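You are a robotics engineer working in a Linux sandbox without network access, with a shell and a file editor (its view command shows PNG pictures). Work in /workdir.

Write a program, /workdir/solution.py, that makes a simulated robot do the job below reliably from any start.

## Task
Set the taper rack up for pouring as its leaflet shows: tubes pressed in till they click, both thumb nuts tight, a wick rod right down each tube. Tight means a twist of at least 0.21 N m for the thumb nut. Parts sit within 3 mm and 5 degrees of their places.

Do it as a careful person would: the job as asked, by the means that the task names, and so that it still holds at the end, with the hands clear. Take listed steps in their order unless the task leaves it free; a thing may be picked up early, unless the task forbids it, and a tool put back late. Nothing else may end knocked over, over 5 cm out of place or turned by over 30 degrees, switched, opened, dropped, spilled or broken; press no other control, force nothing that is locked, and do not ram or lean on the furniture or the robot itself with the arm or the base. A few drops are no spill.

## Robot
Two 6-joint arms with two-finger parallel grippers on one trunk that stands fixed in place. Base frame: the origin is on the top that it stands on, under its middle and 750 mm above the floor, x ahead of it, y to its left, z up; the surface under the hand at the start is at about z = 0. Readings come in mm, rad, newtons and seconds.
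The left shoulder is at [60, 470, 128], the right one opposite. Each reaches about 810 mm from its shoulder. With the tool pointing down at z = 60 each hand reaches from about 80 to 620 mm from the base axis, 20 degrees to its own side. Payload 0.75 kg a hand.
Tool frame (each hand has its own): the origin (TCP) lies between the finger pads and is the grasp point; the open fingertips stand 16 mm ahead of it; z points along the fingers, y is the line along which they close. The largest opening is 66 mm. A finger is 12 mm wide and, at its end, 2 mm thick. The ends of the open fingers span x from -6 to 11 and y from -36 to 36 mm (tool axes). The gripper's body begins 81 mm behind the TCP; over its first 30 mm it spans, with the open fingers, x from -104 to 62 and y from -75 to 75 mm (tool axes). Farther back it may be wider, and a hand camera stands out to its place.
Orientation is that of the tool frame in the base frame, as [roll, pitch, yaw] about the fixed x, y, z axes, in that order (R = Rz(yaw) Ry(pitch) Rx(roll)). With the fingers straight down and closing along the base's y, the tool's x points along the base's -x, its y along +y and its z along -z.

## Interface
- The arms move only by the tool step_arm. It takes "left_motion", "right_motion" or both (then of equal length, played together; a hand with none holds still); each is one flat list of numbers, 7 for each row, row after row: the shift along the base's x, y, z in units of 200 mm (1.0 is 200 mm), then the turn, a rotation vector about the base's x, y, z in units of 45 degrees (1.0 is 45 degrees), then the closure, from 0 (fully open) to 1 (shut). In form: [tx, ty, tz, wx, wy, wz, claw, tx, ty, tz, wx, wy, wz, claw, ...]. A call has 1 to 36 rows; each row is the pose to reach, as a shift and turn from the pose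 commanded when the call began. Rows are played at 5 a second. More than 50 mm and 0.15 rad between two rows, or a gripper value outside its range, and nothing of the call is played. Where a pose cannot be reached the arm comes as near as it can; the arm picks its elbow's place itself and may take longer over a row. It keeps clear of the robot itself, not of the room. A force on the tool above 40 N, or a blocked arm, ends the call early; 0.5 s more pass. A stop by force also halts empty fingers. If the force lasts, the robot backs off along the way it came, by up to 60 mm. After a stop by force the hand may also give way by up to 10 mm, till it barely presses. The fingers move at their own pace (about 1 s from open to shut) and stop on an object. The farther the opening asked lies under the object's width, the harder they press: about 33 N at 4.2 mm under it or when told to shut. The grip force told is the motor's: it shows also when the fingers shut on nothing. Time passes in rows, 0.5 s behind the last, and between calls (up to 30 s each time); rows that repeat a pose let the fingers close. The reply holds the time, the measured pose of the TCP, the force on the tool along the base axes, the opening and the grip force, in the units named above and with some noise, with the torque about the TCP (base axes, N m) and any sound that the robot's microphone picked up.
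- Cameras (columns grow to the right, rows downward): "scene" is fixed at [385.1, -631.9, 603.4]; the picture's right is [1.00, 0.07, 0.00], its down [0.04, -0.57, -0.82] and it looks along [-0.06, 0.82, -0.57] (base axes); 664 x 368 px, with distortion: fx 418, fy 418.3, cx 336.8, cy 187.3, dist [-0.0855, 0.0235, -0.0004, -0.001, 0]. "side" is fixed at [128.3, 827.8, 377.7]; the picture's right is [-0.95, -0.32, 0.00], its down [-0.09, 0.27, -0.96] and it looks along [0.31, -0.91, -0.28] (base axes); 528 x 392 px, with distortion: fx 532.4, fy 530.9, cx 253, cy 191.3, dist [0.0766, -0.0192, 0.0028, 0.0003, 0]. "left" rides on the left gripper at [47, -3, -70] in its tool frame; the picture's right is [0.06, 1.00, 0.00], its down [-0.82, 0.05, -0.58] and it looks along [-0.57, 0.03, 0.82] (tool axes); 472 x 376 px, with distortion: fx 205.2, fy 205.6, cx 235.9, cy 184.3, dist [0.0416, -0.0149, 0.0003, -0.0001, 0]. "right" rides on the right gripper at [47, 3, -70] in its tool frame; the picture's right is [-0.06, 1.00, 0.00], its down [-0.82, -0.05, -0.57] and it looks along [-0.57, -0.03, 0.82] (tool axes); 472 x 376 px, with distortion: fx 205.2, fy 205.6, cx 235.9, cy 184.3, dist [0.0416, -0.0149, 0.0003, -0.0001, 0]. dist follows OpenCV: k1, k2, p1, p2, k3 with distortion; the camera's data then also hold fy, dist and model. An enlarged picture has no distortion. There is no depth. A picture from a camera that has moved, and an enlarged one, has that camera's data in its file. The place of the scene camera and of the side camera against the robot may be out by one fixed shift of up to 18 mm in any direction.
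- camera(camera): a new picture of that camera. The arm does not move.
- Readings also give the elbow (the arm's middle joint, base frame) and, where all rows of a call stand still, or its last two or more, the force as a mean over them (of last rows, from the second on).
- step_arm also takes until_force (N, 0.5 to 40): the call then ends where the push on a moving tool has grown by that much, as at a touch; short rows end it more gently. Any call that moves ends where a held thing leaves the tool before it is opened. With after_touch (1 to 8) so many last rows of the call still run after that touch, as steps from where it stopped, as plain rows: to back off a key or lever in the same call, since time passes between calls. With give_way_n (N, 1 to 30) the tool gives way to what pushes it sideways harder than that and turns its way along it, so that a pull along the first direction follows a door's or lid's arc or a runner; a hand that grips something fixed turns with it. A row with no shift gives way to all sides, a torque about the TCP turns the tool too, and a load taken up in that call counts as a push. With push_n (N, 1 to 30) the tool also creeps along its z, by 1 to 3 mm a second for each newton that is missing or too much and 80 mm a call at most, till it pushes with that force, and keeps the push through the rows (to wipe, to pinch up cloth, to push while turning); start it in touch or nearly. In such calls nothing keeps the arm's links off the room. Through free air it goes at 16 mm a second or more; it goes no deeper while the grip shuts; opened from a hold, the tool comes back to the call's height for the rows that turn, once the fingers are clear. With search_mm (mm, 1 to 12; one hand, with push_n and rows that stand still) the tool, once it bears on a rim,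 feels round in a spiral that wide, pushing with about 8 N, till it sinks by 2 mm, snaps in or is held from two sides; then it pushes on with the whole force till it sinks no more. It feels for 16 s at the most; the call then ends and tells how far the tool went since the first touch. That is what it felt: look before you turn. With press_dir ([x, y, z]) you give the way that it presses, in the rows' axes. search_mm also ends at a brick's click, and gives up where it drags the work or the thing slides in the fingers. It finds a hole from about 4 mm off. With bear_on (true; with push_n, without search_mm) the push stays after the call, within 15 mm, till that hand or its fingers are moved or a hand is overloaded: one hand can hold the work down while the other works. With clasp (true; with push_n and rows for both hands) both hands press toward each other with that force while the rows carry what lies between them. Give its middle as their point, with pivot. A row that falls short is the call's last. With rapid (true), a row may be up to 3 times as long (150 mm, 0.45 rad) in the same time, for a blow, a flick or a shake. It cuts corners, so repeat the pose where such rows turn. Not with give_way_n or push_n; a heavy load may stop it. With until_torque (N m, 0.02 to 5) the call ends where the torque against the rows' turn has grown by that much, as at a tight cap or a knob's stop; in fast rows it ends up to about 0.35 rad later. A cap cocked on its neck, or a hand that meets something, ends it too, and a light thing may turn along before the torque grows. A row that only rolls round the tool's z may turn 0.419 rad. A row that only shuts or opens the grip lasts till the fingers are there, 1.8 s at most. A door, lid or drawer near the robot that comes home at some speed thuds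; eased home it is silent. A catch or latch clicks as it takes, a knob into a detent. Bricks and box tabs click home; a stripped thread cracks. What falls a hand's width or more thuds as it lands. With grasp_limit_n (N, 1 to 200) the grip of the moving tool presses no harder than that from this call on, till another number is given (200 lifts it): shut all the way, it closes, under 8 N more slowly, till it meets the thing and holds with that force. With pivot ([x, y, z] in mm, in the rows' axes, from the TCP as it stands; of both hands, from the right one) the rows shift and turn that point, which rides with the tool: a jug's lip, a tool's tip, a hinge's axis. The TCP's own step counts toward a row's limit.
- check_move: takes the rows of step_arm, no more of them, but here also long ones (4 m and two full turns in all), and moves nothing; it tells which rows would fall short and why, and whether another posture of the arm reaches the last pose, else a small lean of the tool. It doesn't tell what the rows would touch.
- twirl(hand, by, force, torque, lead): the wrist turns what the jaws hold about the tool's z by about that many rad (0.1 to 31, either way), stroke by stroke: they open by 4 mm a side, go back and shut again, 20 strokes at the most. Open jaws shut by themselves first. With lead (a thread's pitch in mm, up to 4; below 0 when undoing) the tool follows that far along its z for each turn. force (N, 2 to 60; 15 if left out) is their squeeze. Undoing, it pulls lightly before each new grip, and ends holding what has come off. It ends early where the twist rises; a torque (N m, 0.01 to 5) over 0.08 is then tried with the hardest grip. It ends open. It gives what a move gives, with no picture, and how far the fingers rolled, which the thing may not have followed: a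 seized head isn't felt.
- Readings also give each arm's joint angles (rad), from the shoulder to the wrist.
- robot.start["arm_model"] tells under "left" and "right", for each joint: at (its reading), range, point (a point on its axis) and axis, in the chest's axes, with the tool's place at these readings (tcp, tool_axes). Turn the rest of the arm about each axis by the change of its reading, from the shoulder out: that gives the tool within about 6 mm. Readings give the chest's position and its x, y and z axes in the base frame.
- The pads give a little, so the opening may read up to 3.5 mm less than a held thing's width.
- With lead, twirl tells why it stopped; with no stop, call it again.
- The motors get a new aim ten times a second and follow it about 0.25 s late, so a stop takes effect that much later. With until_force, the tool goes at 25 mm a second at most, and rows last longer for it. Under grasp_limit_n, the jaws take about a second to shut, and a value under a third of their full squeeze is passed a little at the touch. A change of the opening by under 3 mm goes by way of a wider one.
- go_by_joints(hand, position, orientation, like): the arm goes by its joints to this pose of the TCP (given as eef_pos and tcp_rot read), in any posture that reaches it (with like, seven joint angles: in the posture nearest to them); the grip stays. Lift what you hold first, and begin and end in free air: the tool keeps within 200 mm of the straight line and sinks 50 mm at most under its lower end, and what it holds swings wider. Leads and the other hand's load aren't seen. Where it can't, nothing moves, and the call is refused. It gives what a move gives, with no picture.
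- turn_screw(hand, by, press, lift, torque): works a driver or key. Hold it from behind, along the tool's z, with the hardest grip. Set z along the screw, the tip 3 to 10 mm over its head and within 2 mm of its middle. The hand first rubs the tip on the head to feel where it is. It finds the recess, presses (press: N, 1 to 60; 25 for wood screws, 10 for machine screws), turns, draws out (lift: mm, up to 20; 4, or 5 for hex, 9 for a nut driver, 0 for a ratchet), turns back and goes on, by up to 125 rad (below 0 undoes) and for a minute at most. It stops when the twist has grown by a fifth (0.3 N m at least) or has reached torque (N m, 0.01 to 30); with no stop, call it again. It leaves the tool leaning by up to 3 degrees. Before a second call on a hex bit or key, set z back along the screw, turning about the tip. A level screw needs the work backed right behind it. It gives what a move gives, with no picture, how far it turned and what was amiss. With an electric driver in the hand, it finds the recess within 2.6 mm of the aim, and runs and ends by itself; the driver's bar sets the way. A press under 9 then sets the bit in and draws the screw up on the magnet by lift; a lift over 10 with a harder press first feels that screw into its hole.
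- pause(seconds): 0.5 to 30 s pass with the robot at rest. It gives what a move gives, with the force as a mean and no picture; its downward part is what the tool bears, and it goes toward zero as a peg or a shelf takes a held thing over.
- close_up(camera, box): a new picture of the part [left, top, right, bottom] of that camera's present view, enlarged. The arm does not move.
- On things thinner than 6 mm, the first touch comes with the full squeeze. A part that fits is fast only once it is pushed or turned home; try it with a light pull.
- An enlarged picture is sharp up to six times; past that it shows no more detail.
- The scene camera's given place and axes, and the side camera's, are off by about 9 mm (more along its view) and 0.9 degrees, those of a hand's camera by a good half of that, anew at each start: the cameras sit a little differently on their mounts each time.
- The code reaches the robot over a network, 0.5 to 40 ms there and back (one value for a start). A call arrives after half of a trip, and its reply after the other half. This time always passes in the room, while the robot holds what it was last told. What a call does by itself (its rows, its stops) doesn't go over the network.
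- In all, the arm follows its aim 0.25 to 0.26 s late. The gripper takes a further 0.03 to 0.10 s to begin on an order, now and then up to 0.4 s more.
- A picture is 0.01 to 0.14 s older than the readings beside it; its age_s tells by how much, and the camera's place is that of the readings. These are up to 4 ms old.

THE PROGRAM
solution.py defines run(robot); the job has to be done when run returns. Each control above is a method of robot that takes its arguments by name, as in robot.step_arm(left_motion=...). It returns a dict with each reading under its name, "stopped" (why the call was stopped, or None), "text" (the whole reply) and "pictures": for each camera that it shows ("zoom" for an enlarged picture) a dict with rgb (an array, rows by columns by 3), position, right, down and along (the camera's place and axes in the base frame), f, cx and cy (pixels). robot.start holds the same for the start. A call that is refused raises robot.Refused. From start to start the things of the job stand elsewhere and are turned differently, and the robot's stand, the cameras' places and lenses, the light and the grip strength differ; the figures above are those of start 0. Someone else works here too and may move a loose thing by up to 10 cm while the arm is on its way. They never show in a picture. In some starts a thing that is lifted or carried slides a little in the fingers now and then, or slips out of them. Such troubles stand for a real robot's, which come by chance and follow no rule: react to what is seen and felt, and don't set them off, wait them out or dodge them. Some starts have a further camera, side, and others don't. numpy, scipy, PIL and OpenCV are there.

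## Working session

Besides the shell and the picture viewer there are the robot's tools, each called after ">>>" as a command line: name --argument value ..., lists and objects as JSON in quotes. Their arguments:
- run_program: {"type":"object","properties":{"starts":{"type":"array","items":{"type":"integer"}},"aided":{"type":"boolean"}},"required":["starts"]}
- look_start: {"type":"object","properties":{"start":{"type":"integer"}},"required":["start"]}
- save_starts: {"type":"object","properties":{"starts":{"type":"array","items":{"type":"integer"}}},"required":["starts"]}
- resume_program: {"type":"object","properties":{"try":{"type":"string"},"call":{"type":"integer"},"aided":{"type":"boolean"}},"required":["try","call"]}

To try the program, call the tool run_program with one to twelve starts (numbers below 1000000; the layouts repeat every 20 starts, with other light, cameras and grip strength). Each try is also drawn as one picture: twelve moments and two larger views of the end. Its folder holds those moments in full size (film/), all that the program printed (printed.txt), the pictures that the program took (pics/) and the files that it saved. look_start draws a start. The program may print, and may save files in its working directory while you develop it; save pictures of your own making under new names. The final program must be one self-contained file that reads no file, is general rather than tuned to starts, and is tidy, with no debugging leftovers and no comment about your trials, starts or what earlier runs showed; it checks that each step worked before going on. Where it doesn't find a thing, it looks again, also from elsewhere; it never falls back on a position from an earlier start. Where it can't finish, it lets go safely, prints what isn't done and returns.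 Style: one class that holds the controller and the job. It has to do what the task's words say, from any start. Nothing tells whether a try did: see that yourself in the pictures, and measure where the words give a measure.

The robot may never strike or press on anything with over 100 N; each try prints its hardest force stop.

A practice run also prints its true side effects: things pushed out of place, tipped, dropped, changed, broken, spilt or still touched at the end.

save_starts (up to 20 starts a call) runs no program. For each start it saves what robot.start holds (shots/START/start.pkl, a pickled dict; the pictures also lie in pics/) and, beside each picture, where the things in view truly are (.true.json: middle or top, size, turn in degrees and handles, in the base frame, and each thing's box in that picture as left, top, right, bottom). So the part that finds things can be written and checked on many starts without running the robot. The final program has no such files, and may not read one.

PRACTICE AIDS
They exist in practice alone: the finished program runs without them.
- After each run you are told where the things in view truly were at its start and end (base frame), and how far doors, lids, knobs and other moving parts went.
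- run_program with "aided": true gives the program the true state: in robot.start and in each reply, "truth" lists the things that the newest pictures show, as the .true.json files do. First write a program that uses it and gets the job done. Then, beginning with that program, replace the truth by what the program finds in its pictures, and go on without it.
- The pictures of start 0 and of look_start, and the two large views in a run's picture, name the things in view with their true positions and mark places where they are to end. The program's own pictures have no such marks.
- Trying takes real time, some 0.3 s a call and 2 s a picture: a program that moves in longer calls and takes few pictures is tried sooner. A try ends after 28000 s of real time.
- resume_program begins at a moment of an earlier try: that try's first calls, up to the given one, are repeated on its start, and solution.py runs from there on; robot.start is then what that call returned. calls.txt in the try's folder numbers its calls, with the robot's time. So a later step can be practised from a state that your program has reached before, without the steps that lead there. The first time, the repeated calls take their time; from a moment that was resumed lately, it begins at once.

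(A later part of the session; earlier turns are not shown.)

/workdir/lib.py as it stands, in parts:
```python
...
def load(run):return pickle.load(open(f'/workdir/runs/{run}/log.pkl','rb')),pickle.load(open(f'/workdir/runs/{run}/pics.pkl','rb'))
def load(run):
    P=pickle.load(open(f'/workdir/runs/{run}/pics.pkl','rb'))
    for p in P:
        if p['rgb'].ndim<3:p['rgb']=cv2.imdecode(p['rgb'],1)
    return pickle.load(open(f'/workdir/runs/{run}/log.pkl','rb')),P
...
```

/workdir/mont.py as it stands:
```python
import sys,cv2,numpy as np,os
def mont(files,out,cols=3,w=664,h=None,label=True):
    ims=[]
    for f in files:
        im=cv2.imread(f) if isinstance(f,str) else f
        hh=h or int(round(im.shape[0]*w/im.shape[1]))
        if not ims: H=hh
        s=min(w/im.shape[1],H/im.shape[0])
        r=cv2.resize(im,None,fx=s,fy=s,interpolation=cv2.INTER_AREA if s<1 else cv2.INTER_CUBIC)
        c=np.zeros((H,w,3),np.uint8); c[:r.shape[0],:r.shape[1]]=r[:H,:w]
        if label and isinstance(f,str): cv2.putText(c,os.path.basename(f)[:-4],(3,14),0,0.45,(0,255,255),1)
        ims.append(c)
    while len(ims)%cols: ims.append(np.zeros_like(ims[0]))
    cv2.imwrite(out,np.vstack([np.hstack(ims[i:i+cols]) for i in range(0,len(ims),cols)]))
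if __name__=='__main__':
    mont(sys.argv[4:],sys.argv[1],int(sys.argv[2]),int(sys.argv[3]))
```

>>> run_program --starts '[20,25,29,41,70,31,53,34,55,36,37,47]'

```text
start 20: the program ran to its end; ended at 1085 s after 685 calls; force stops 0; side effects: none; picture: runs/032_start20/film.png
truly, at the start (base frame, mm): rack base middle [428.0, 66.0, 59.0], turned -95.0 degrees; wick rod middle [450.0, -219.0, 71.0], turned 111.0 degrees; wick rod middle [430.0, -167.0, 71.0], turned 111.0 degrees; wick rod middle [379.0, -185.0, 71.0], turned 111.0 degrees; wick rod middle [397.0, -238.0, 71.0], turned 111.0 degrees; pouring trough middle [145.0, 189.0, 10.0], turned 70.0 degrees; mould tube middle [478.0, 301.0, 59.0], turned 106.0 degrees; mould tube middle [463.0, 355.0, 59.0], turned 106.0 degrees; mould tube middle [409.0, 340.0, 59.0], turned 106.0 degrees; mould tube middle [424.0, 286.0, 59.0], turned 106.0 degrees; thumb nut middle [318.0, 288.0, 8.0], turned 50.0 degrees; thumb nut middle [286.0, 16.0, 8.0], turned 78.0 degrees; tube block middle [444.0, 320.0, 11.0], turned -74.0 degrees; rod block middle [415.0, -202.0, 20.0], turned -69.0 degrees; taper rack leaflet middle [630.0, 198.0, 133.0], turned -87.0 degrees; lantern post middle [410.0, -380.0, 69.0], turned -90.0 degrees
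truly, at the end (base frame, mm): rack base middle [401.0, 67.0, 59.0], turned -107.0 degrees; wick rod middle [395.0, 49.0, 75.0], turned 114.0 degrees; wick rod middle [383.0, 11.0, 75.0], turned -165.0 degrees; wick rod middle [407.0, 87.0, 75.0], turned 141.0 degrees; wick rod middle [419.0, 125.0, 75.0], turned 116.0 degrees; pouring trough middle [401.0, 68.0, 108.0], turned 73.0 degrees; mould tube middle [419.0, 125.0, 57.0], turned 44.0 degrees; mould tube middle [407.0, 87.0, 57.0], turned 50.0 degrees; mould tube middle [383.0, 10.0, 57.0], turned 71.0 degrees; mould tube middle [395.0, 48.0, 57.0], turned 51.0 degrees; thumb nut middle [435.0, 177.0, 114.0], turned -137.0 degrees; thumb nut middle [367.0, -42.0, 114.0], turned -135.0 degrees; lantern post middle [410.0, -380.0, 69.0], turned -90.0 degrees; lantern post middle [410.0, -440.0, 69.0], turned -90.0 degrees; lantern roof middle [295.0, -420.0, 32.0], turned -85.0 degrees; lantern post middle [470.0, -380.0, 69.0], turned -90.0 degrees
ok | wall 1251 clock 1085 | latched | 4 | Trying again: the hand met something in its way. | twist [0.24] None | twist [0.28] None | The rack is set up.

start 25: the program ran to its end; ended at 1164 s after 654 calls; force stops 0; side effects: none; picture: runs/032_start25/film.png
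truly, at the start (base frame, mm): rack base middle [316.0, 111.0, 59.0], turned -94.0 degrees; wick rod middle [332.0, -141.0, 71.0], turned 89.0 degrees; wick rod middle [334.0, -86.0, 71.0], turned 89.0 degrees; wick rod middle [279.0, -83.0, 71.0], turned 89.0 degrees; wick rod middle [276.0, -139.0, 71.0], turned 89.0 degrees; pouring trough middle [207.0, 136.0, 10.0], turned -99.0 degrees; mould tube middle [356.0, 323.0, 59.0], turned 64.0 degrees; mould tube middle [381.0, 373.0, 59.0], turned 64.0 degrees; mould tube middle [330.0, 398.0, 59.0], turned 64.0 degrees; mould tube middle [306.0, 347.0, 59.0], turned 64.0 degrees; thumb nut middle [111.0, 297.0, 8.0], turned -121.0 degrees; thumb nut middle [206.0, -141.0, 8.0], turned 165.0 degrees; lantern post middle [420.0, -390.0, 69.0], turned -90.0 degrees; lantern post middle [360.0, -390.0, 69.0], turned -90.0 degrees; lantern post middle [420.0, -330.0, 69.0], turned -90.0 degrees; lantern post middle [360.0, -330.0, 69.0], turned -90.0 degrees
truly, at the end (base frame, mm): rack base middle [316.0, 111.0, 59.0], turned -94.0 degrees; wick rod middle [315.0, 92.0, 75.0], turned 105.0 degrees; wick rod middle [312.0, 51.0, 75.0], turned 96.0 degrees; wick rod middle [321.0, 171.0, 75.0], turned 145.0 degrees; wick rod middle [318.0, 131.0, 75.0], turned 111.0 degrees; pouring trough middle [316.0, 111.0, 108.0], turned -94.0 degrees; mould tube middle [321.0, 171.0, 57.0], turned 22.0 degrees; mould tube middle [318.0, 131.0, 57.0], turned -35.0 degrees; mould tube middle [312.0, 52.0, 57.0], turned -15.0 degrees; mould tube middle [315.0, 92.0, 57.0], turned 15.0 degrees; thumb nut middle [325.0, 226.0, 114.0], turned -150.0 degrees; thumb nut middle [308.0, -3.0, 114.0], turned -32.0 degrees; lantern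 post middle [360.0, -390.0, 69.0], turned -90.0 degrees; lantern post middle [360.0, -330.0, 69.0], turned -90.0 degrees; lantern post middle [420.0, -390.0, 69.0], turned -90.0 degrees; lantern post middle [420.0, -330.0, 69.0], turned -90.0 degrees
ok | wall 1259 clock 1164 | latched | 4 | Trying again: the nut has left the fingers. | Trying again: the nut is no longer where it was seen. | twist [0.38] None | Trying again: the nut has left the fingers. | Trying again: the arm does not get where it should. | Trying again: the nut has left the fingers. | twist [0.38] None | The rack is set up.

start 29: the program ran to its end; ended at 60 s after 49 calls; force stops 0; side effects: none; picture: runs/032_start29/film.png
truly, at the start (base frame, mm): rack base middle [316.0, 46.0, 59.0], turned 23.0 degrees; wick rod middle [420.0, -139.0, 71.0], turned 121.0 degrees; wick rod middle [392.0, -91.0, 71.0], turned 121.0 degrees; wick rod middle [344.0, -117.0, 71.0], turned 121.0 degrees; wick rod middle [371.0, -166.0, 71.0], turned 121.0 degrees; pouring trough middle [125.0, 207.0, 10.0], turned 170.0 degrees; mould tube middle [430.0, 360.0, 59.0], turned 119.0 degrees; mould tube middle [402.0, 408.0, 59.0], turned 119.0 degrees; mould tube middle [353.0, 381.0, 59.0], turned 119.0 degrees; mould tube middle [381.0, 332.0, 59.0], turned 119.0 degrees; thumb nut middle [166.0, 325.0, 8.0], turned 113.0 degrees; thumb nut middle [138.0, 63.0, 8.0], turned 30.0 degrees; tube block middle [391.0, 370.0, 11.0], turned -61.0 degrees; rod block middle [382.0, -128.0, 20.0], turned -59.0 degrees; taper rack leaflet middle [581.0, 40.0, 133.0], turned -93.0 degrees; lantern post middle [360.0, -330.0, 69.0], turned -90.0 degrees
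truly, at the end (base frame, mm): rack base middle [316.0, 46.0, 59.0], turned 23.0 degrees; wick rod middle [420.0, -139.0, 71.0], turned 121.0 degrees; wick rod middle [392.0, -91.0, 71.0], turned 121.0 degrees; wick rod middle [344.0, -117.0, 71.0], turned 121.0 degrees; wick rod middle [371.0, -166.0, 71.0], turned 121.0 degrees; pouring trough middle [125.0, 207.0, 10.0], turned 170.0 degrees; mould tube middle [430.0, 360.0, 59.0], turned 119.0 degrees; mould tube middle [402.0, 408.0, 59.0], turned 119.0 degrees; mould tube middle [353.0, 381.0, 59.0], turned 119.0 degrees; mould tube middle [381.0, 332.0, 59.0], turned 119.0 degrees; thumb nut middle [166.0, 325.0, 8.0], turned 113.0 degrees; thumb nut middle [138.0, 63.0, 8.0], turned 30.0 degrees; tube block middle [391.0, 370.0, 11.0], turned -61.0 degrees; lantern post middle [420.0, -330.0, 69.0], turned -90.0 degrees; lantern post middle [420.0, -390.0, 69.0], turned -90.0 degrees; lantern post middle [360.0, -330.0, 69.0], turned -90.0 degrees
ok | wall 79 clock 60 | latched | 0 | Trying again: the arm does not get where it should. | Trying again: the arm does not get where it should. | Giving up: the arm does not get where it should. | Trying again: the arm does not get where it should. | Trying again: the arm does not get where it should. | The hands are not parked: the arm does not get where it should. | Not done: 4 tubes to click in, 1 trough to put on, 2 nuts to tighten, 4 rods to put in.

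start 41: the program ran to its end; ended at 731 s after 447 calls; force stops 0; side effects: none; picture: runs/032_start41/film.png
truly, at the start (base frame, mm): rack base middle [418.0, 41.0, 59.0], turned -58.0 degrees; wick rod middle [405.0, -206.0, 71.0], turned 128.0 degrees; wick rod middle [371.0, -162.0, 71.0], turned 128.0 degrees; wick rod middle [326.0, -194.0, 71.0], turned 128.0 degrees; wick rod middle [360.0, -240.0, 71.0], turned 128.0 degrees; pouring trough middle [169.0, 44.0, 10.0], turned -119.0 degrees; mould tube middle [315.0, 288.0, 59.0], turned 71.0 degrees; mould tube middle [333.0, 340.0, 59.0], turned 71.0 degrees; mould tube middle [280.0, 359.0, 59.0], turned 71.0 degrees; mould tube middle [262.0, 306.0, 59.0], turned 71.0 degrees; thumb nut middle [182.0, 214.0, 8.0], turned 33.0 degrees; thumb nut middle [204.0, -135.0, 8.0], turned -142.0 degrees; rod block middle [366.0, -200.0, 20.0], turned -52.0 degrees; tube block middle [297.0, 323.0, 11.0], turned -109.0 degrees; taper rack leaflet middle [640.0, 67.0, 133.0], turned -91.0 degrees; lantern post middle [410.0, -380.0, 69.0], turned -90.0 degrees
truly, at the end (base frame, mm): rack base middle [384.0, 22.0, 59.0], turned -77.0 degrees; wick rod middle [389.0, 2.0, 75.0], turned 134.0 degrees; wick rod middle [398.0, -37.0, 75.0], turned 114.0 degrees; wick rod middle [379.0, 42.0, 75.0], turned 116.0 degrees; wick rod middle [370.0, 80.0, 75.0], turned 88.0 degrees; pouring trough middle [384.0, 22.0, 108.0], turned -77.0 degrees; mould tube middle [370.0, 80.0, 57.0], turned 55.0 degrees; mould tube middle [379.0, 41.0, 57.0], turned 74.0 degrees; mould tube middle [398.0, -37.0, 57.0], turned 52.0 degrees; mould tube middle [388.0, 2.0, 57.0], turned 54.0 degrees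; thumb nut middle [357.0, 134.0, 114.0], turned 89.0 degrees; thumb nut middle [411.0, -90.0, 114.0], turned 18.0 degrees; lantern post middle [410.0, -380.0, 69.0], turned -90.0 degrees; lantern post middle [410.0, -440.0, 69.0], turned -90.0 degrees; lantern roof middle [295.0, -420.0, 32.0], turned -85.0 degrees; lantern post middle [470.0, -380.0, 69.0], turned -90.0 degrees
ok | wall 829 clock 731 | latched | 4 | twist [0.38] None | twist [0.38] None | The rack is set up.

start 70: the program ran to its end; ended at 969 s after 587 calls; force stops 0; side effects: none; picture: runs/032_start70/film.png
truly, at the start (base frame, mm): rack base middle [399.0, 64.0, 59.0], turned 115.0 degrees; wick rod middle [363.0, -224.0, 71.0], turned 73.0 degrees; wick rod middle [380.0, -171.0, 71.0], turned 73.0 degrees; wick rod middle [328.0, -153.0, 71.0], turned 73.0 degrees; wick rod middle [309.0, -206.0, 71.0], turned 73.0 degrees; pouring trough middle [270.0, 70.0, 10.0], turned -90.0 degrees; mould tube middle [338.0, 295.0, 59.0], turned 60.0 degrees; mould tube middle [366.0, 343.0, 59.0], turned 60.0 degrees; mould tube middle [318.0, 372.0, 59.0], turned 60.0 degrees; mould tube middle [290.0, 323.0, 59.0], turned 60.0 degrees; thumb nut middle [209.0, 289.0, 8.0], turned -18.0 degrees; thumb nut middle [178.0, 57.0, 8.0], turned 65.0 degrees; lantern post middle [410.0, -440.0, 69.0], turned -90.0 degrees; lantern post middle [470.0, -440.0, 69.0], turned -90.0 degrees; lantern post middle [410.0, -380.0, 69.0], turned -90.0 degrees; lantern post middle [470.0, -380.0, 69.0], turned -90.0 degrees
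truly, at the end (base frame, mm): rack base middle [368.0, 50.0, 59.0], turned 99.0 degrees; wick rod middle [365.0, 70.0, 75.0], turned 128.0 degrees; wick rod middle [378.0, -9.0, 75.0], turned 102.0 degrees; wick rod middle [371.0, 30.0, 75.0], turned 95.0 degrees; wick rod middle [359.0, 108.0, 75.0], turned 97.0 degrees; pouring trough middle [368.0, 49.0, 108.0], turned -81.0 degrees; mould tube middle [358.0, 109.0, 57.0], turned 31.0 degrees; mould tube middle [365.0, 69.0, 57.0], turned -1.0 degrees; mould tube middle [371.0, 30.0, 57.0], turned 25.0 degrees; mould tube middle [378.0, -10.0, 57.0], turned 6.0 degrees; thumb nut middle [350.0, 163.0, 114.0], turned 19.0 degrees; thumb nut middle [387.0, -64.0, 114.0], turned 64.0 degrees; lantern post middle [410.0, -380.0, 69.0], turned -90.0 degrees; lantern post middle [410.0, -440.0, 69.0], turned -90.0 degrees; lantern roof middle [295.0, -420.0, 32.0], turned -85.0 degrees; tube block middle [328.0, 334.0, 11.0], turned -121.0 degrees
ok | wall 1079 clock 968 | latched | 4 | twist [0.34] None | Trying again: the nut is not between the fingers. | Trying again: the nut is no longer on its stud. | Trying again: no further nut is to be had. | Trying again: the fingers met something on the way down. | twist [0.32] None | The rack is set up.

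start 31: the program ran to its end; ended at 788 s after 468 calls; force stops 0; side effects: none; picture: runs/032_start31/film.png
truly, at the start (base frame, mm): rack base middle [400.0, 134.0, 59.0], turned -96.0 degrees; wick rod middle [446.0, -127.0, 71.0], turned 78.0 degrees; wick rod middle [458.0, -72.0, 71.0], turned 78.0 degrees; wick rod middle [405.0, -60.0, 71.0], turned 78.0 degrees; wick rod middle [392.0, -114.0, 71.0], turned 78.0 degrees; pouring trough middle [203.0, 83.0, 10.0], turned -149.0 degrees; mould tube middle [471.0, 350.0, 59.0], turned 73.0 degrees; mould tube middle [487.0, 403.0, 59.0], turned 73.0 degrees; mould tube middle [434.0, 420.0, 59.0], turned 73.0 degrees; mould tube middle [417.0, 366.0, 59.0], turned 73.0 degrees; thumb nut middle [233.0, 269.0, 8.0], turned 177.0 degrees; thumb nut middle [286.0, -117.0, 8.0], turned -29.0 degrees; lantern post middle [410.0, -390.0, 69.0], turned -90.0 degrees; lantern post middle [470.0, -390.0, 69.0], turned -90.0 degrees; lantern post middle [410.0, -330.0, 69.0], turned -90.0 degrees; lantern post middle [470.0, -330.0, 69.0], turned -90.0 degrees
truly, at the end (base frame, mm): rack base middle [373.0, 144.0, 59.0], turned -109.0 degrees; wick rod middle [367.0, 125.0, 75.0], turned 109.0 degrees; wick rod middle [354.0, 88.0, 75.0], turned 124.0 degrees; wick rod middle [393.0, 201.0, 75.0], turned 91.0 degrees; wick rod middle [380.0, 163.0, 75.0], turned 69.0 degrees; pouring trough middle [373.0, 144.0, 108.0], turned -110.0 degrees; mould tube middle [393.0, 201.0, 57.0], turned 1.0 degrees; mould tube middle [380.0, 163.0, 57.0], turned -32.0 degrees; mould tube middle [353.0, 88.0, 57.0], turned -13.0 degrees; mould tube middle [367.0, 126.0, 57.0], turned 1.0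 degrees; thumb nut middle [412.0, 253.0, 114.0], turned -178.0 degrees; thumb nut middle [335.0, 36.0, 114.0], turned -25.0 degrees; lantern post middle [410.0, -390.0, 69.0], turned -90.0 degrees; lantern post middle [410.0, -330.0, 69.0], turned -90.0 degrees; lantern roof middle [295.0, -370.0, 32.0], turned -85.0 degrees; lantern post middle [470.0, -390.0, 69.0], turned -90.0 degrees
ok | wall 910 clock 788 | latched | 4 | twist [0.38] None | twist [0.38] None | The rack is set up.

start 53: the program ran to its end; ended at 1035 s after 654 calls; force stops 0; side effects: none; picture: runs/032_start53/film.png
truly, at the start (base frame, mm): rack base middle [345.0, 87.0, 59.0], turned 0.0 degrees; wick rod middle [295.0, -188.0, 71.0], turned 59.0 degrees; wick rod middle [324.0, -140.0, 71.0], turned 59.0 degrees; wick rod middle [279.0, -110.0, 71.0], turned 59.0 degrees; wick rod middle [248.0, -158.0, 71.0], turned 59.0 degrees; pouring trough middle [120.0, 80.0, 10.0], turned 77.0 degrees; mould tube middle [390.0, 225.0, 59.0], turned 68.0 degrees; mould tube middle [411.0, 276.0, 59.0], turned 68.0 degrees; mould tube middle [359.0, 298.0, 59.0], turned 68.0 degrees; mould tube middle [338.0, 246.0, 59.0], turned 68.0 degrees; thumb nut middle [224.0, 344.0, 8.0], turned 37.0 degrees; thumb nut middle [252.0, 17.0, 8.0], turned -74.0 degrees; rod block middle [287.0, -149.0, 20.0], turned -121.0 degrees; tube block middle [374.0, 261.0, 11.0], turned -112.0 degrees; lantern post middle [360.0, -330.0, 69.0], turned -90.0 degrees; taper rack leaflet middle [589.0, 120.0, 133.0], turned -90.0 degrees
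truly, at the end (base frame, mm): rack base middle [342.0, 103.0, 59.0], turned 7.0 degrees; wick rod middle [322.0, 100.0, 75.0], turned 67.0 degrees; wick rod middle [283.0, 95.0, 75.0], turned 81.0 degrees; wick rod middle [401.0, 111.0, 75.0], turned 74.0 degrees; wick rod middle [362.0, 105.0, 75.0], turned 51.0 degrees; pouring trough middle [342.0, 102.0, 108.0], turned -173.0 degrees; mould tube middle [322.0, 100.0, 57.0], turned 124.0 degrees; mould tube middle [283.0, 95.0, 57.0], turned 67.0 degrees; mould tube middle [362.0, 105.0, 57.0], turned 77.0 degrees; mould tube middle [402.0, 110.0, 57.0], turned 94.0 degrees; thumb nut middle [228.0, 88.0, 114.0], turned -30.0 degrees; thumb nut middle [456.0, 117.0, 114.0], turned -77.0 degrees; lantern post middle [360.0, -390.0, 69.0], turned -90.0 degrees; lantern post middle [360.0, -330.0, 69.0], turned -90.0 degrees; lantern post middle [420.0, -390.0, 69.0], turned -90.0 degrees; lantern post middle [420.0, -330.0, 69.0], turned -90.0 degrees
ok | wall 1162 clock 1035 | latched | 4 | Trying again: the hand met something in its way. | twist [0.26] None | Trying again: the fingers met something on the way down. | twist [0.32] None | The rack is set up.

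start 34: the program ran to its end; ended at 812 s after 499 calls; force stops 0; side effects: none; picture: runs/032_start34/film.png
truly, at the start (base frame, mm): rack base middle [385.0, 69.0, 59.0], turned -85.0 degrees; wick rod middle [399.0, -220.0, 71.0], turned 85.0 degrees; wick rod middle [405.0, -164.0, 71.0], turned 85.0 degrees; wick rod middle [350.0, -157.0, 71.0], turned 85.0 degrees; wick rod middle [344.0, -213.0, 71.0], turned 85.0 degrees; pouring trough middle [196.0, 51.0, 10.0], turned -142.0 degrees; mould tube middle [415.0, 290.0, 59.0], turned 95.0 degrees; mould tube middle [411.0, 345.0, 59.0], turned 95.0 degrees; mould tube middle [355.0, 341.0, 59.0], turned 95.0 degrees; mould tube middle [360.0, 285.0, 59.0], turned 95.0 degrees; thumb nut middle [294.0, 189.0, 8.0], turned -8.0 degrees; thumb nut middle [248.0, -108.0, 8.0], turned 11.0 degrees; rod block middle [375.0, -189.0, 20.0], turned -95.0 degrees; tube block middle [385.0, 315.0, 11.0], turned -85.0 degrees; taper rack leaflet middle [633.0, 89.0, 133.0], turned -92.0 degrees; lantern post middle [410.0, -380.0, 69.0], turned -90.0 degrees
truly, at the end (base frame, mm): rack base middle [372.0, 65.0, 59.0], turned -91.0 degrees; wick rod middle [373.0, 85.0, 75.0], turned 126.0 degrees; wick rod middle [371.0, 5.0, 75.0], turned 84.0 degrees; wick rod middle [371.0, 45.0, 75.0], turned 63.0 degrees; wick rod middle [373.0, 125.0, 75.0], turned 162.0 degrees; pouring trough middle [371.0, 66.0, 108.0], turned -91.0 degrees; mould tube middle [373.0, 125.0, 57.0], turned 54.0 degrees; mould tube middle [372.0, 85.0, 57.0], turned 65.0 degrees; mould tube middle [370.0, 5.0, 57.0], turned 63.0 degrees; mould tube middle [371.0, 45.0, 57.0], turned 63.0 degrees;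 thumb nut middle [374.0, 180.0, 114.0], turned -4.0 degrees; thumb nut middle [369.0, -50.0, 114.0], turned 156.0 degrees; lantern post middle [410.0, -380.0, 69.0], turned -90.0 degrees; lantern post middle [410.0, -440.0, 69.0], turned -90.0 degrees; lantern roof middle [295.0, -420.0, 32.0], turned -85.0 degrees; lantern post middle [470.0, -380.0, 69.0], turned -90.0 degrees
ok | wall 926 clock 812 | latched | 4 | twist [0.32] None | twist [0.38] None | The rack is set up.

start 55: the program ran to its end; ended at 755 s after 447 calls; force stops 0; side effects: none; picture: runs/032_start55/film.png
truly, at the start (base frame, mm): rack base middle [403.0, 176.0, 59.0], turned 105.0 degrees; wick rod middle [417.0, -82.0, 71.0], turned 105.0 degrees; wick rod middle [403.0, -28.0, 71.0], turned 105.0 degrees; wick rod middle [350.0, -40.0, 71.0], turned 105.0 degrees; wick rod middle [363.0, -95.0, 71.0], turned 105.0 degrees; pouring trough middle [152.0, 239.0, 10.0], turned -93.0 degrees; mould tube middle [475.0, 374.0, 59.0], turned 77.0 degrees; mould tube middle [487.0, 428.0, 59.0], turned 77.0 degrees; mould tube middle [433.0, 440.0, 59.0], turned 77.0 degrees; mould tube middle [421.0, 386.0, 59.0], turned 77.0 degrees; thumb nut middle [246.0, 422.0, 8.0], turned 129.0 degrees; thumb nut middle [227.0, 10.0, 8.0], turned -153.0 degrees; lantern post middle [410.0, -340.0, 69.0], turned -90.0 degrees; lantern base middle [380.0, -510.0, 14.0], turned -90.0 degrees; lantern post middle [470.0, -340.0, 69.0], turned -90.0 degrees; lantern post middle [410.0, -280.0, 69.0], turned -90.0 degrees
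truly, at the end (base frame, mm): rack base middle [377.0, 177.0, 59.0], turned 94.0 degrees; wick rod middle [381.0, 116.0, 75.0], turned 126.0 degrees; wick rod middle [375.0, 196.0, 75.0], turned 134.0 degrees; wick rod middle [373.0, 237.0, 75.0], turned 132.0 degrees; wick rod middle [378.0, 157.0, 75.0], turned 179.0 degrees; pouring trough middle [376.0, 176.0, 108.0], turned -86.0 degrees; mould tube middle [373.0, 236.0, 57.0], turned 23.0 degrees; mould tube middle [375.0, 197.0, 57.0], turned -8.0 degrees; mould tube middle [381.0, 117.0, 57.0], turned 3.0 degrees; mould tube middle [378.0, 157.0, 57.0], turned 25.0 degrees; thumb nut middle [369.0, 291.0, 114.0], turned 61.0 degrees; thumb nut middle [384.0, 62.0, 114.0], turned 44.0 degrees; lantern post middle [410.0, -340.0, 69.0], turned -90.0 degrees; lantern post middle [410.0, -280.0, 69.0], turned -90.0 degrees; lantern roof middle [295.0, -320.0, 32.0], turned -85.0 degrees; lantern post middle [470.0, -340.0, 69.0], turned -90.0 degrees
ok | wall 859 clock 755 | latched | 4 | twist [0.38] None | twist [0.38] None | The rack is set up.

start 36: the program ran to its end; ended at 788 s after 478 calls; force stops 0; side effects: none; picture: runs/032_start36/film.png
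truly, at the start (base frame, mm): rack base middle [353.0, 159.0, 59.0], turned -74.0 degrees; wick rod middle [485.0, -101.0, 71.0], turned 79.0 degrees; wick rod middle [496.0, -47.0, 71.0], turned 79.0 degrees; wick rod middle [442.0, -35.0, 71.0], turned 79.0 degrees; wick rod middle [430.0, -90.0, 71.0], turned 79.0 degrees; pouring trough middle [136.0, 171.0, 10.0], turned -120.0 degrees; mould tube middle [399.0, 404.0, 59.0], turned 101.0 degrees; mould tube middle [388.0, 459.0, 59.0], turned 101.0 degrees; mould tube middle [333.0, 449.0, 59.0], turned 101.0 degrees; mould tube middle [344.0, 394.0, 59.0], turned 101.0 degrees; thumb nut middle [213.0, 386.0, 8.0], turned -39.0 degrees; thumb nut middle [313.0, -56.0, 8.0], turned 13.0 degrees; lantern post middle [410.0, -340.0, 69.0], turned -90.0 degrees; lantern base middle [380.0, -510.0, 14.0], turned -90.0 degrees; lantern post middle [470.0, -340.0, 69.0], turned -90.0 degrees; lantern post middle [410.0, -280.0, 69.0], turned -90.0 degrees
truly, at the end (base frame, mm): rack base middle [351.0, 158.0, 59.0], turned -75.0 degrees; wick rod middle [357.0, 139.0, 75.0], turned 43.0 degrees; wick rod middle [366.0, 100.0, 75.0], turned 87.0 degrees; wick rod middle [336.0, 216.0, 75.0], turned 120.0 degrees; wick rod middle [346.0, 178.0, 75.0], turned 94.0 degrees; pouring trough middle [351.0, 158.0, 108.0], turned -75.0 degrees; mould tube middle [346.0, 178.0, 57.0], turned 75.0 degrees; mould tube middle [336.0, 216.0, 57.0], turned 51.0 degrees; mould tube middle [367.0, 100.0, 57.0], turned 74.0 degrees; mould tube middle [356.0, 139.0, 57.0], turned 62.0 degrees; thumb nut middle [322.0, 269.0, 114.0], turned -37.0 degrees; thumb nut middle [381.0, 47.0, 114.0], turned 6.0 degrees; lantern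 post middle [410.0, -340.0, 69.0], turned -90.0 degrees; lantern post middle [410.0, -280.0, 69.0], turned -90.0 degrees; lantern roof middle [295.0, -320.0, 32.0], turned -85.0 degrees; tube block middle [366.0, 427.0, 11.0], turned -80.0 degrees
ok | wall 939 clock 788 | latched | 4 | Trying again: the trough is no longer where it was seen. | Trying again: the nut does not go on its stud. | twist [0.38] None | twist [0.38] None | The rack is set up.

start 37: the program ran to its end; ended at 722 s after 432 calls; force stops 0; side effects: none; picture: runs/032_start37/film.png
truly, at the start (base frame, mm): rack base middle [393.0, 67.0, 59.0], turned -109.0 degrees; wick rod middle [420.0, -193.0, 71.0], turned 102.0 degrees; wick rod middle [409.0, -138.0, 71.0], turned 102.0 degrees; wick rod middle [355.0, -148.0, 71.0], turned 102.0 degrees; wick rod middle [365.0, -203.0, 71.0], turned 102.0 degrees; pouring trough middle [269.0, 81.0, 10.0], turned -88.0 degrees; mould tube middle [313.0, 276.0, 59.0], turned 64.0 degrees; mould tube middle [338.0, 326.0, 59.0], turned 64.0 degrees; mould tube middle [287.0, 351.0, 59.0], turned 64.0 degrees; mould tube middle [263.0, 301.0, 59.0], turned 64.0 degrees; thumb nut middle [152.0, 143.0, 8.0], turned -48.0 degrees; thumb nut middle [131.0, -63.0, 8.0], turned -75.0 degrees; rod block middle [388.0, -170.0, 20.0], turned -78.0 degrees; tube block middle [300.0, 314.0, 11.0], turned -116.0 degrees; taper rack leaflet middle [623.0, -38.0, 133.0], turned -95.0 degrees; lantern post middle [410.0, -380.0, 69.0], turned -90.0 degrees
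truly, at the end (base frame, mm): rack base middle [393.0, 67.0, 59.0], turned -109.0 degrees; wick rod middle [387.0, 49.0, 75.0], turned 111.0 degrees; wick rod middle [373.0, 10.0, 75.0], turned 96.0 degrees; wick rod middle [399.0, 86.0, 75.0], turned 128.0 degrees; wick rod middle [412.0, 125.0, 75.0], turned 124.0 degrees; pouring trough middle [393.0, 67.0, 108.0], turned -109.0 degrees; mould tube middle [399.0, 86.0, 57.0], turned 53.0 degrees; mould tube middle [412.0, 124.0, 57.0], turned 7.0 degrees; mould tube middle [374.0, 10.0, 57.0], turned 65.0 degrees; mould tube middle [386.0, 48.0, 57.0], turned 28.0 degrees; thumb nut middle [429.0, 176.0, 114.0], turned 152.0 degrees; thumb nut middle [356.0, -42.0, 114.0], turned 78.0 degrees; lantern post middle [410.0, -380.0, 69.0], turned -90.0 degrees; lantern post middle [410.0, -440.0, 69.0], turned -90.0 degrees; lantern roof middle [295.0, -420.0, 32.0], turned -85.0 degrees; tube block middle [300.0, 314.0, 11.0], turned -116.0 degrees
ok | wall 820 clock 722 | latched | 4 | twist [0.38] None | twist [0.38] None | The rack is set up.

start 47: the program ran to its end; ended at 752 s after 446 calls; force stops 0; side effects: none; picture: runs/032_start47/film.png
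truly, at the start (base frame, mm): rack base middle [418.0, 62.0, 59.0], turned -109.0 degrees; wick rod middle [469.0, -185.0, 71.0], turned 86.0 degrees; wick rod middle [473.0, -130.0, 71.0], turned 86.0 degrees; wick rod middle [419.0, -124.0, 71.0], turned 86.0 degrees; wick rod middle [413.0, -180.0, 71.0], turned 86.0 degrees; pouring trough middle [223.0, 63.0, 10.0], turned -88.0 degrees; mould tube middle [432.0, 304.0, 59.0], turned 127.0 degrees; mould tube middle [399.0, 348.0, 59.0], turned 127.0 degrees; mould tube middle [354.0, 315.0, 59.0], turned 127.0 degrees; mould tube middle [388.0, 270.0, 59.0], turned 127.0 degrees; thumb nut middle [138.0, 166.0, 8.0], turned -159.0 degrees; thumb nut middle [295.0, -62.0, 8.0], turned 121.0 degrees; tube block middle [393.0, 309.0, 11.0], turned -53.0 degrees; rod block middle [444.0, -155.0, 20.0], turned -94.0 degrees; taper rack leaflet middle [647.0, 87.0, 133.0], turned -90.0 degrees; lantern post middle [410.0, -380.0, 69.0], turned -90.0 degrees
truly, at the end (base frame, mm): rack base middle [417.0, 62.0, 59.0], turned -109.0 degrees; wick rod middle [424.0, 81.0, 75.0], turned 104.0 degrees; wick rod middle [398.0, 6.0, 75.0], turned 107.0 degrees; wick rod middle [411.0, 43.0, 75.0], turned 145.0 degrees; wick rod middle [438.0, 118.0, 75.0], turned 116.0 degrees; pouring trough middle [417.0, 62.0, 108.0], turned -109.0 degrees; mould tube middle [437.0, 118.0, 57.0], turned 65.0 degrees; mould tube middle [411.0, 43.0, 57.0], turned 76.0 degrees; mould tube middle [398.0, 5.0, 57.0], turned 100.0 degrees; mould tube middle [424.0, 81.0, 57.0], turned 63.0 degrees; thumb nut middle [455.0, 170.0, 114.0], turned 57.0 degrees; thumb nut middle [379.0, -47.0, 114.0], turned -70.0 degrees; lantern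 post middle [410.0, -380.0, 69.0], turned -90.0 degrees; lantern post middle [410.0, -440.0, 69.0], turned -90.0 degrees; lantern roof middle [295.0, -420.0, 32.0], turned -85.0 degrees; lantern post middle [470.0, -380.0, 69.0], turned -90.0 degrees
ok | wall 878 clock 752 | latched | 4 | twist [0.38] None | twist [0.38] None | The rack is set up.
```

```bash
cd /workdir; export OMP_NUM_THREADS=1 OPENBLAS_NUM_THREADS=1; grep -v "TRUE" runs/032_start29/out.txt | cut -c1-200 | head -20; python3 -c "
from lib import *
for l in pickle.load(open('runs/032_start29/log.pkl','rb')):
    if l['name']=='go_by_joints' or 'right_motion' in l['kw']:
        r=l['r'];print(l['n'],l['name'],{k:np.round(v,2) if k!='hand' else v for k,v in l['kw'].items()} if l['name']=='go_by_joints' else np.array(l['kw']['right_motion'][-7:-4])*200,r['right_eef_pos'],r['right_joint angles'],r['stopped'],[k for k in r if not k.startswith(('left_','right_','chest','text','stopped','clock','heard','left j','right j'))])
" | head -20
```

```text
#0 t0 ===== survey
#11 t11    step_arm STOP stopped in row 9 (right hand): the arm was blocked HEARD None
Trying again: the arm does not get where it should.
#14 t15 ===== survey
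#23 t24    step_arm STOP stopped in row 7 (right hand): the arm was blocked HEARD None
Trying again: the arm does not get where it should.
#26 t27 ===== survey
#35 t36    step_arm STOP stopped in row 6 (right hand): the arm was blocked HEARD None
Giving up: the arm does not get where it should.
#38 t39 ===== finish
#41 t46    step_arm STOP stopped in row 16 (right hand): the arm was blocked HEARD None
Trying again: the arm does not get where it should.
#43 t49 ===== finish
#45 t53    step_arm STOP stopped in row 12 (right hand): the arm was blocked HEARD None
Trying again: the arm does not get where it should.
#47 t56 ===== finish
#49 t60    step_arm STOP stopped in row 11 (right hand): the arm was blocked HEARD None
The hands are not parked: the arm does not get where it should.
Not done: 4 tubes to click in, 1 trough to put on, 2 nuts to tighten, 4 rods to put in.
1 go_by_joints {'hand': 'right', 'position': array([288.47,  -5.3 , 233.76]), 'orientation': array([ 3.02,  0.06, -3.14]), 'like': array([1.11, 0.87, 0.  , 0.17, 0.  , 2.13, 1.11])} [292.2, 3.2, 232.1] [1.114, 0.929, 0.0, 0.033, 0.005, 2.154, 1.108] None []
10 go_by_joints {'hand': 'right', 'position': array([291.2 ,   0.96, 239.64]), 'orientation': array([ 2.98,  0.08, -3.14]), 'like': array([1.11, 0.93, 0.  , 0.03, 0.  , 2.15, 1.11])} [292.3, 3.2, 231.8] [1.114, 0.93, 0.0, 0.03, 0.005, 2.155, 1.108] None []
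11 step_arm [-116.4  -138.82  100.4 ] [242.5, -17.8, 325.5] [1.194, 0.745, 0.0, 0.03, -0.021, 2.213, 1.171] stopped in row 9 (right hand): the arm was blocked; the commanded pose is now the measured one ['stops so far']
13 step_arm [0. 0. 0.] [242.5, -17.8, 325.5] [1.194, 0.745, 0.0, 0.028, -0.021, 2.213, 1.171] None ['stops so far']
14 go_by_joints {'hand': 'right', 'position': array([241.59, -20.06, 332.92]), 'orientation': array([2.86, 0.13, 3.13]), 'like': array([ 1.19,  0.74,  0.  ,  0.03, -0.02,  2.21,  1.17])} [245.4, -11.0, 335.2] [1.194, 0.728, 0.0, 0.033, -0.023, 2.159, 1.173] None ['stops so far']
15 go_by_joints {'hand': 'right', 'position': array([244.5 , -13.22, 342.45]), 'orientation': array([2.79, 0.16, 3.12]), 'like': array([ 1.19,  0.73,  0.  ,  0.03, -0.02,  2.16,  1.17])} [245.9, -10.1, 335.3] [1.194, 0.728, 0.0, 0.031, -0.023, 2.152, 1.173] None ['stops so far']
22 go_by_joints {'hand': 'right', 'position': array([245.1 , -12.02, 342.63]), 'orientation': array([2.79, 0.16, 3.12]), 'like': array([ 1.2 ,  0.73,  0.  ,  0.03, -0.02,  2.15,  1.17])} [247.0, -7.6, 336.1] [1.196, 0.73, 0.0, 0.03, -0.023, 2.14, 1.173] None ['stops so far']
23 step_arm [ -72.26 -127.61   -3.9 ] [229.6, -23.2, 348.1] [1.213, 0.698, 0.0, 0.03, -0.016, 2.213, 1.196] stopped in row 7 (right hand): the arm was blocked; the commanded pose is now the measured one ['stops so far']
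25 step_arm [0. 0. 0.] [229.6, -23.2, 348.1] [1.213, 0.698, 0.0, 0.028, -0.016, 2.213, 1.196] None ['stops so far']
26 go_by_joints {'hand': 'right', 'position': array([228.74, -25.45, 355.4 ]), 'orientation': array([2.81, 0.14, 3.12]), 'like': array([ 1.21,  0.7 ,  0.  ,  0.03, -0.02,  2.21,  1.2 ])} [231.8, -16.5, 358.0] [1.213, 0.681, 0.0, 0.031, -0.014, 2.157, 1.197] None ['stops so far']
27 go_by_joints {'hand': 'right', 'position': array([230.96, -18.71, 365.14]), 'orientation': array([2.74, 0.16, 3.11]), 'like': array([ 1.21,  0.68,  0.  ,  0.03, -0.01,  2.16,  1.2 ])} [233.3, -13.1, 359.1] [1.213, 0.681, 0.0, 0.031, -0.014, 2.138, 1.197] None ['stops so far']
34 go_by_joints {'hand': 'right', 'position': array([232.67, -14.99, 366.49]), 'orientation': array([2.72, 0.17, 3.11]), 'like': array([ 1.21,  0.68,  0.  ,  0.03, -0.01,  2.14,  1.2 ])} [234.8, -8.7, 360.9] [1.213, 0.682, 0.0, 0.03, -0.014, 2.114, 1.197] None ['stops so far']
35 step_arm [ -60.07 -126.5   -28.7 ] [222.9, -28.4, 363.3] [1.22, 0.667, 0.0, 0.03, -0.005, 2.213, 1.211] stopped in row 6 (right hand): the arm was blocked; the commanded pose is now the measured one ['stops so far']
37 step_arm [0. 0. 0.] [222.9, -28.5, 363.4] [1.22, 0.667, 0.0, 0.028, -0.005, 2.213, 1.211] None ['stops so far']
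38 go_by_joints {'hand': 'right', 'position': array([221.98, -30.98, 370.52]), 'orientation': array([2.76, 0.14, 3.12]), 'like': array([ 1.22,  0.67,  0.  ,  0.03, -0.  ,  2.21,  1.21])} [225.4, -20.9, 373.6] [1.22, 0.649, 0.0, 0.031, -0.005, 2.152, 1.211] None ['stops so far']
40 go_by_joints {'hand': 'right', 'position': array([224.7 , -23.08, 380.65]), 'orientation': array([2.7 , 0.16, 3.11]), 'like': array([ 1.22,  0.65,  0.  ,  0.03, -0.  ,  2.15,  1.21])} [225.8, -20.1, 373.9] [1.22, 0.651, 0.0, 0.031, -0.003, 2.147, 1.211] None ['stops so far']
41 step_arm [  62.83 -381.56  -93.98] [397.3, -169.9, 397.5] [0.654, 0.595, 0.0, 0.031, 0.208, 2.213, 0.557] stopped in row 16 (right hand): the arm was blocked; the commanded pose is now the measured one ['stops so far']
42 step_arm [0. 0. 0.] [397.3, -169.9, 397.5] [0.654, 0.595, 0.0, 0.031, 0.208, 2.213, 0.557] None ['stops so far']
43 go_by_joints {'hand': 'right', 'position': array([ 395.4 , -171.61,  404.45]), 'orientation': array([ 2.78,  0.35, -2.95]), 'like': array([0.65, 0.6 , 0.  , 0.03, 0.21, 2.21, 0.56])} [402.1, -164.5, 408.9] [0.654, 0.579, 0.0, 0.031, 0.208, 2.152, 0.548] None ['stops so far']
44 go_by_joints {'hand': 'right', 'position': array([ 400.45, -165.99,  415.79]), 'orientation': array([ 2.74,  0.4 , -2.96]), 'like': array([0.65, 0.58, 0.  , 0.03, 0.21, 2.15, 0.55])} [407.7, -158.6, 412.5] [0.654, 0.579, 0.0, 0.031, 0.209, 2.107, 0.532] None ['stops so far']
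```

```bash
cd /workdir && grep -v "TRUE\|  spot" runs/032_start70/out.txt | cut -c1-230 | grep -B26 -A60 "not between"
```

```text
seat nut 115 [ 0.8 -0.5 -3.6]
#256 t425   true_up [ 0.7  -0.41 -2.59]
#260 t434   settle 3 [0.13 0.37 0.53] stretch 473 tilt 0
#262 t436   over stud [-0.11 -2.85  5.43] gap 26.6 grip 26.0
#263 t437    step_arm STOP stopped in row 3 (left hand): the torque grew by the amount asked HEARD None
#263 t437    stroke 0.8 roll 47 [] F [-0.1  0.3  0.6] M [-0.02 -0.06 -0.06] gap 26.9
#263 t437   over stud [-0.58 -2.48  5.73] gap 26.9 grip 25.9
#265 t440   lift 45 [ 0.1   0.17  0.65  0.51 -0.41 43.59] gap 41.8 grip 0.1 F [ 0.4  0.3 -2.4]
twist [0.34] None
seat nut 115 [-0.   0.2 -0.7]
#267 t440 ===== set_nut
#271 t448 locate right nut True 0.78 [184.68  57.52  -4.65] moved [-0.01  0.12  0.08 -3.19  1.53 -0.51]
#277 t455   settle 2 [-0.36  0.85  0.66] stretch 557 tilt 0
#279 t459   grasp miss [-0.59  0.33  0.04  0.51 -2.58 -3.1 ] held [-2.93 -0.   17.39]
#280 t461   lift 45 [ 0.18  0.02  0.21  0.93  2.81 46.48] gap 26.2 grip 26.1 F [ 0.1  1.8 -3. ]
#285 t467 locate right rack True 0.82 [376.2   50.23  99.85] moved [ 0.19 -0.19  0.43  1.06  3.88  1.55]
#285 t467   true_up [0.53 0.1  0.01]
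#286 t467   load 0.73 [-0.06  0.25 -0.   -0.14  0.38 -0.04] tip [-3.29  0.2  17.43] lean -0.5
#291 t478   settle 4 [ 0.31 -0.12  0.12] stretch 568 tilt 1
#292 t482    step_arm STOP stopped in row 15 (right hand): until_force HEARD None
#292 t482   sink (14, 6, 0.8) [ 0.22  0.34 -9.11] F [-1.8 -1.3 -5.2] latched 4
#293 t483   over stud [-0.45  3.01  8.76] gap 26.8 grip 11.1
#294 t484    stroke 2.2 roll 160 [] F [-2.7 -4.5 -1.5] M [ 0.12 -0.06  0.02] gap 26.8
#294 t484   over stud [-1.2   1.89 12.24] gap 26.8 grip 11.7
#295 t485    step_arm STOP None HEARD thud
#298 t492   over stud [-0.17  2.57 11.36] gap 0.0 grip 3.8
Trying again: the nut is not between the fingers.
#299 t493 ===== set_nut
#304 t504 locate right rack True 0.78 [375.78  50.73  99.87] moved [ 0.2   0.17  0.04 -0.1   1.25 -0.23]
seat nut -115 None
Trying again: the nut is no longer on its stud.
#307 t506 ===== set_nut
#311 t511   scan nut [395.08 -62.94   0.13] (350, 150) 6.7s 0.46 [333. -98.   4.] [-0.    0.02  1.  ]; 0.44 [334. -99.   7.] [-0.   -0.03 -1.  ];
#315 t520   scan nut [333.46 -98.35   4.09] (230, 25) 8.1s 0.32 [335. -98.   6.] [ 0.01 -0.   -1.  ]; 0.24 [333. -99.   4.] [-0.01  0.03  1.  ];
#315 t520   confirm (array([334.65, -99.66,   6.58]), array([ 0., -0., -1.]))
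#315 t520   plan_grip left 59 inf None 0.0s
#315 t520   plan_grip right 59 inf None 0.0s
Trying again: no further nut is to be had.
#316 t524 ===== set_nut
#320 t532   scan nut [334.65 -99.66   0.  ] (350, 150) 9.0s 0.41 [334. -98.   5.] [-0. -0.  1.]; 0.40 [334. -98.   5.] [ 0. -0. -1.];
#324 t541   scan nut [334.47 -98.12   5.47] (230, 25) 9.1s 0.31 [334. -99.   7.] [-0.01 -0.   -1.  ]; 0.24 [334. -98.   2.] [ 0.   -0.02  1.  ];
#324 t541   confirm (array([334.34, -97.84,   7.06]), array([-0.02, -0.  , -1.  ]))
#324 t541   plan_grip left 59 43.8 ('lean 145 tilt 34', array([-8.39, -4.6 ,  0.12])) 0.0s
#324 t541   plan_grip right 59 43.6 ('lean 145 tilt 34', array([-8.39, -4.6 ,  0.12])) 0.1s
#329 t553   settle 1 [-0.06 -0.53 -1.91] stretch 457 tilt 34
#330 t555    step_arm STOP stopped in row 5 (right hand): until_force HEARD None
Trying again: the fingers met something on the way down.
#332 t558 ===== set_nut
#336 t569   scan nut [334.34 -97.84   0.  ] (350, 150) 10.3s 0.42 [334. -98.   3.] [-0.01  0.01  1.  ]; 0.41 [334. -98.   7.] [ 0.  0. -1.];
#340 t578   scan nut [334.19 -98.48   3.32] (230, 25) 8.2s 0.31 [334. -99.   8.] [-0.01 -0.01 -1.  ]; 0.25 [334. -99.   2.] [ 0. -0.  1.];
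#340 t578   confirm (array([334.58, -97.86,   7.05]), array([-0.02, -0.  , -1.  ]))
#340 t578   plan_grip left 59 43.8 ('lean 145 tilt 34', array([-4.67, -8.36,  0.12])) 0.0s
#340 t578   plan_grip right 59 43.6 ('lean 145 tilt 34', array([-4.67, -8.36,  0.12])) 0.1s
#345 t590   settle 1 [-0.18  0.28  0.9 ] stretch 457 tilt 34
#347 t594   grasp miss [-0.5  -0.17 -0.08 -0.65 -2.09 -0.91] held [8.27 0.   4.84]
#348 t596   lift 45 [ 0.25  0.12 -0.21  0.12  0.05 43.8 ] gap 27.1 grip 26.0 F [ 0.9  0.1 -3.8]
#348 t596   set_down right [ 200.98 -167.86   26.58] [-0.16  0.59 -0.79]
#353 t613   settle 2 [-0.1  -0.32  0.56] stretch 262 tilt 38
#354 t616    step_arm STOP stopped in row 12 (right hand): until_force HEARD None
#354 t616   sink (28, 5) [  0.49  -0.71 -14.31] F [-0.9  1.9  2.5] latched 4
#356 t619   lift 45 [ 0.2  -0.51  0.3   1.03  0.98 48.89] gap 41.8 grip 0.1 F [ 0.4 -0.2 -2.7]
#356 t619   down at [ 202.25 -172.36   18.94] [-0.24  0.93 -0.29]
#362 t629   scan nut [ 200.   -163.85    0.  ] (350, 150) 10.8s 0.47 [ 208. -189.    7.] [-0.01 -0.01  1.  ]; 0.40 [ 208. -189.    9.] [-0.01 -0.01 -1.  ];
#366 t639   scan nut [ 208.12 -189.37    7.3 ] (230, 25) 8.2s 0.38 [ 209. -190.   11.] [-0.01  0.01  1.  ];
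#366 t639   confirm (array([ 207.76, -190.3 ,   10.04]), array([0., 0., 1.]))
#369 t644 locate right nut True 0.81 [ 207.87 -189.79    0.  ] moved [0.01 0.   0.01 0.19 0.72 0.11]
#373 t649   settle 1 [-0.25 -0.69 -0.23] stretch 341 tilt 0
#375 t653   grasp miss [0.08 0.06 0.28 1.64 0.37 0.61] held [ 0.94 -0.01 20.72]
#376 t655   lift 45 [-0.23  0.04  0.09 -0.06  0.29 45.15] gap 27.2 grip 25.9 F [ 1.1  1.1 -2.1]
#381 t660 locate right rack True 0.80 [376.27  50.66  99.68] moved [ 0.03 -0.15 -0.13  0.31 -0.38  0.7 ]
#381 t660   true_up [0.41 0.02 0.01]
#382 t660   load 0.72 [-0.31  0.04  0.   -0.09 -0.15  0.15] tip [ 1.11  0.   20.58] lean 0.4
#386 t670   settle 3 [0.26 0.13 0.62] stretch 569 tilt 0
#387 t673    step_arm STOP stopped in row 13 (right hand): until_force HEARD None
#387 t673   sink (14, 6, 0.8) [ 0.11  0.13 -9.28] F [-3.9 -4.9 -2.7] latched 4
#388 t674   over stud [-0.31 -0.94 13.29] gap 27.5 grip 10.9
#389 t675    stroke 2.2 roll 160 [] F [-0.6 -0.6  1.7] M [-0.08  0.09  0.02] gap 27.5
#389 t675   over stud [-0.91  0.03 13.94] gap 27.5 grip 10.8
#393 t683   over stud [ 0.04 -0.99 12.88] gap 27.4 grip 9.1
#394 t686    stroke 5.6 roll 160 [] F [-1.5 -3.8  1. ] M [0.08 0.1  0.02] gap 27.4
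#394 t686   over stud [ 0.41 -0.18 11.16] gap 27.4 grip 9.1
#398 t693   over stud [-0.04 -1.26 11.8 ] gap 26.6 grip 8.9
#399 t696    stroke 5.6 roll 160 [] F [-1.   0.1 -0.3] M [0.07 0.   0.04] gap 26.6
#399 t696   over stud [ 1.17 -0.76 10.91] gap 26.6 grip 9.2
#403 t703   over stud [ 0.18 -1.01  9.77] gap 27.4 grip 9.2
#404 t707    stroke 5.6 roll 160 [] F [1.1 1.5 1.2] M [-0.04  0.18  0.01] gap 27.4
#404 t707   over stud [ 0.29 -0.38  8.65] gap 27.4 grip 9.6
```

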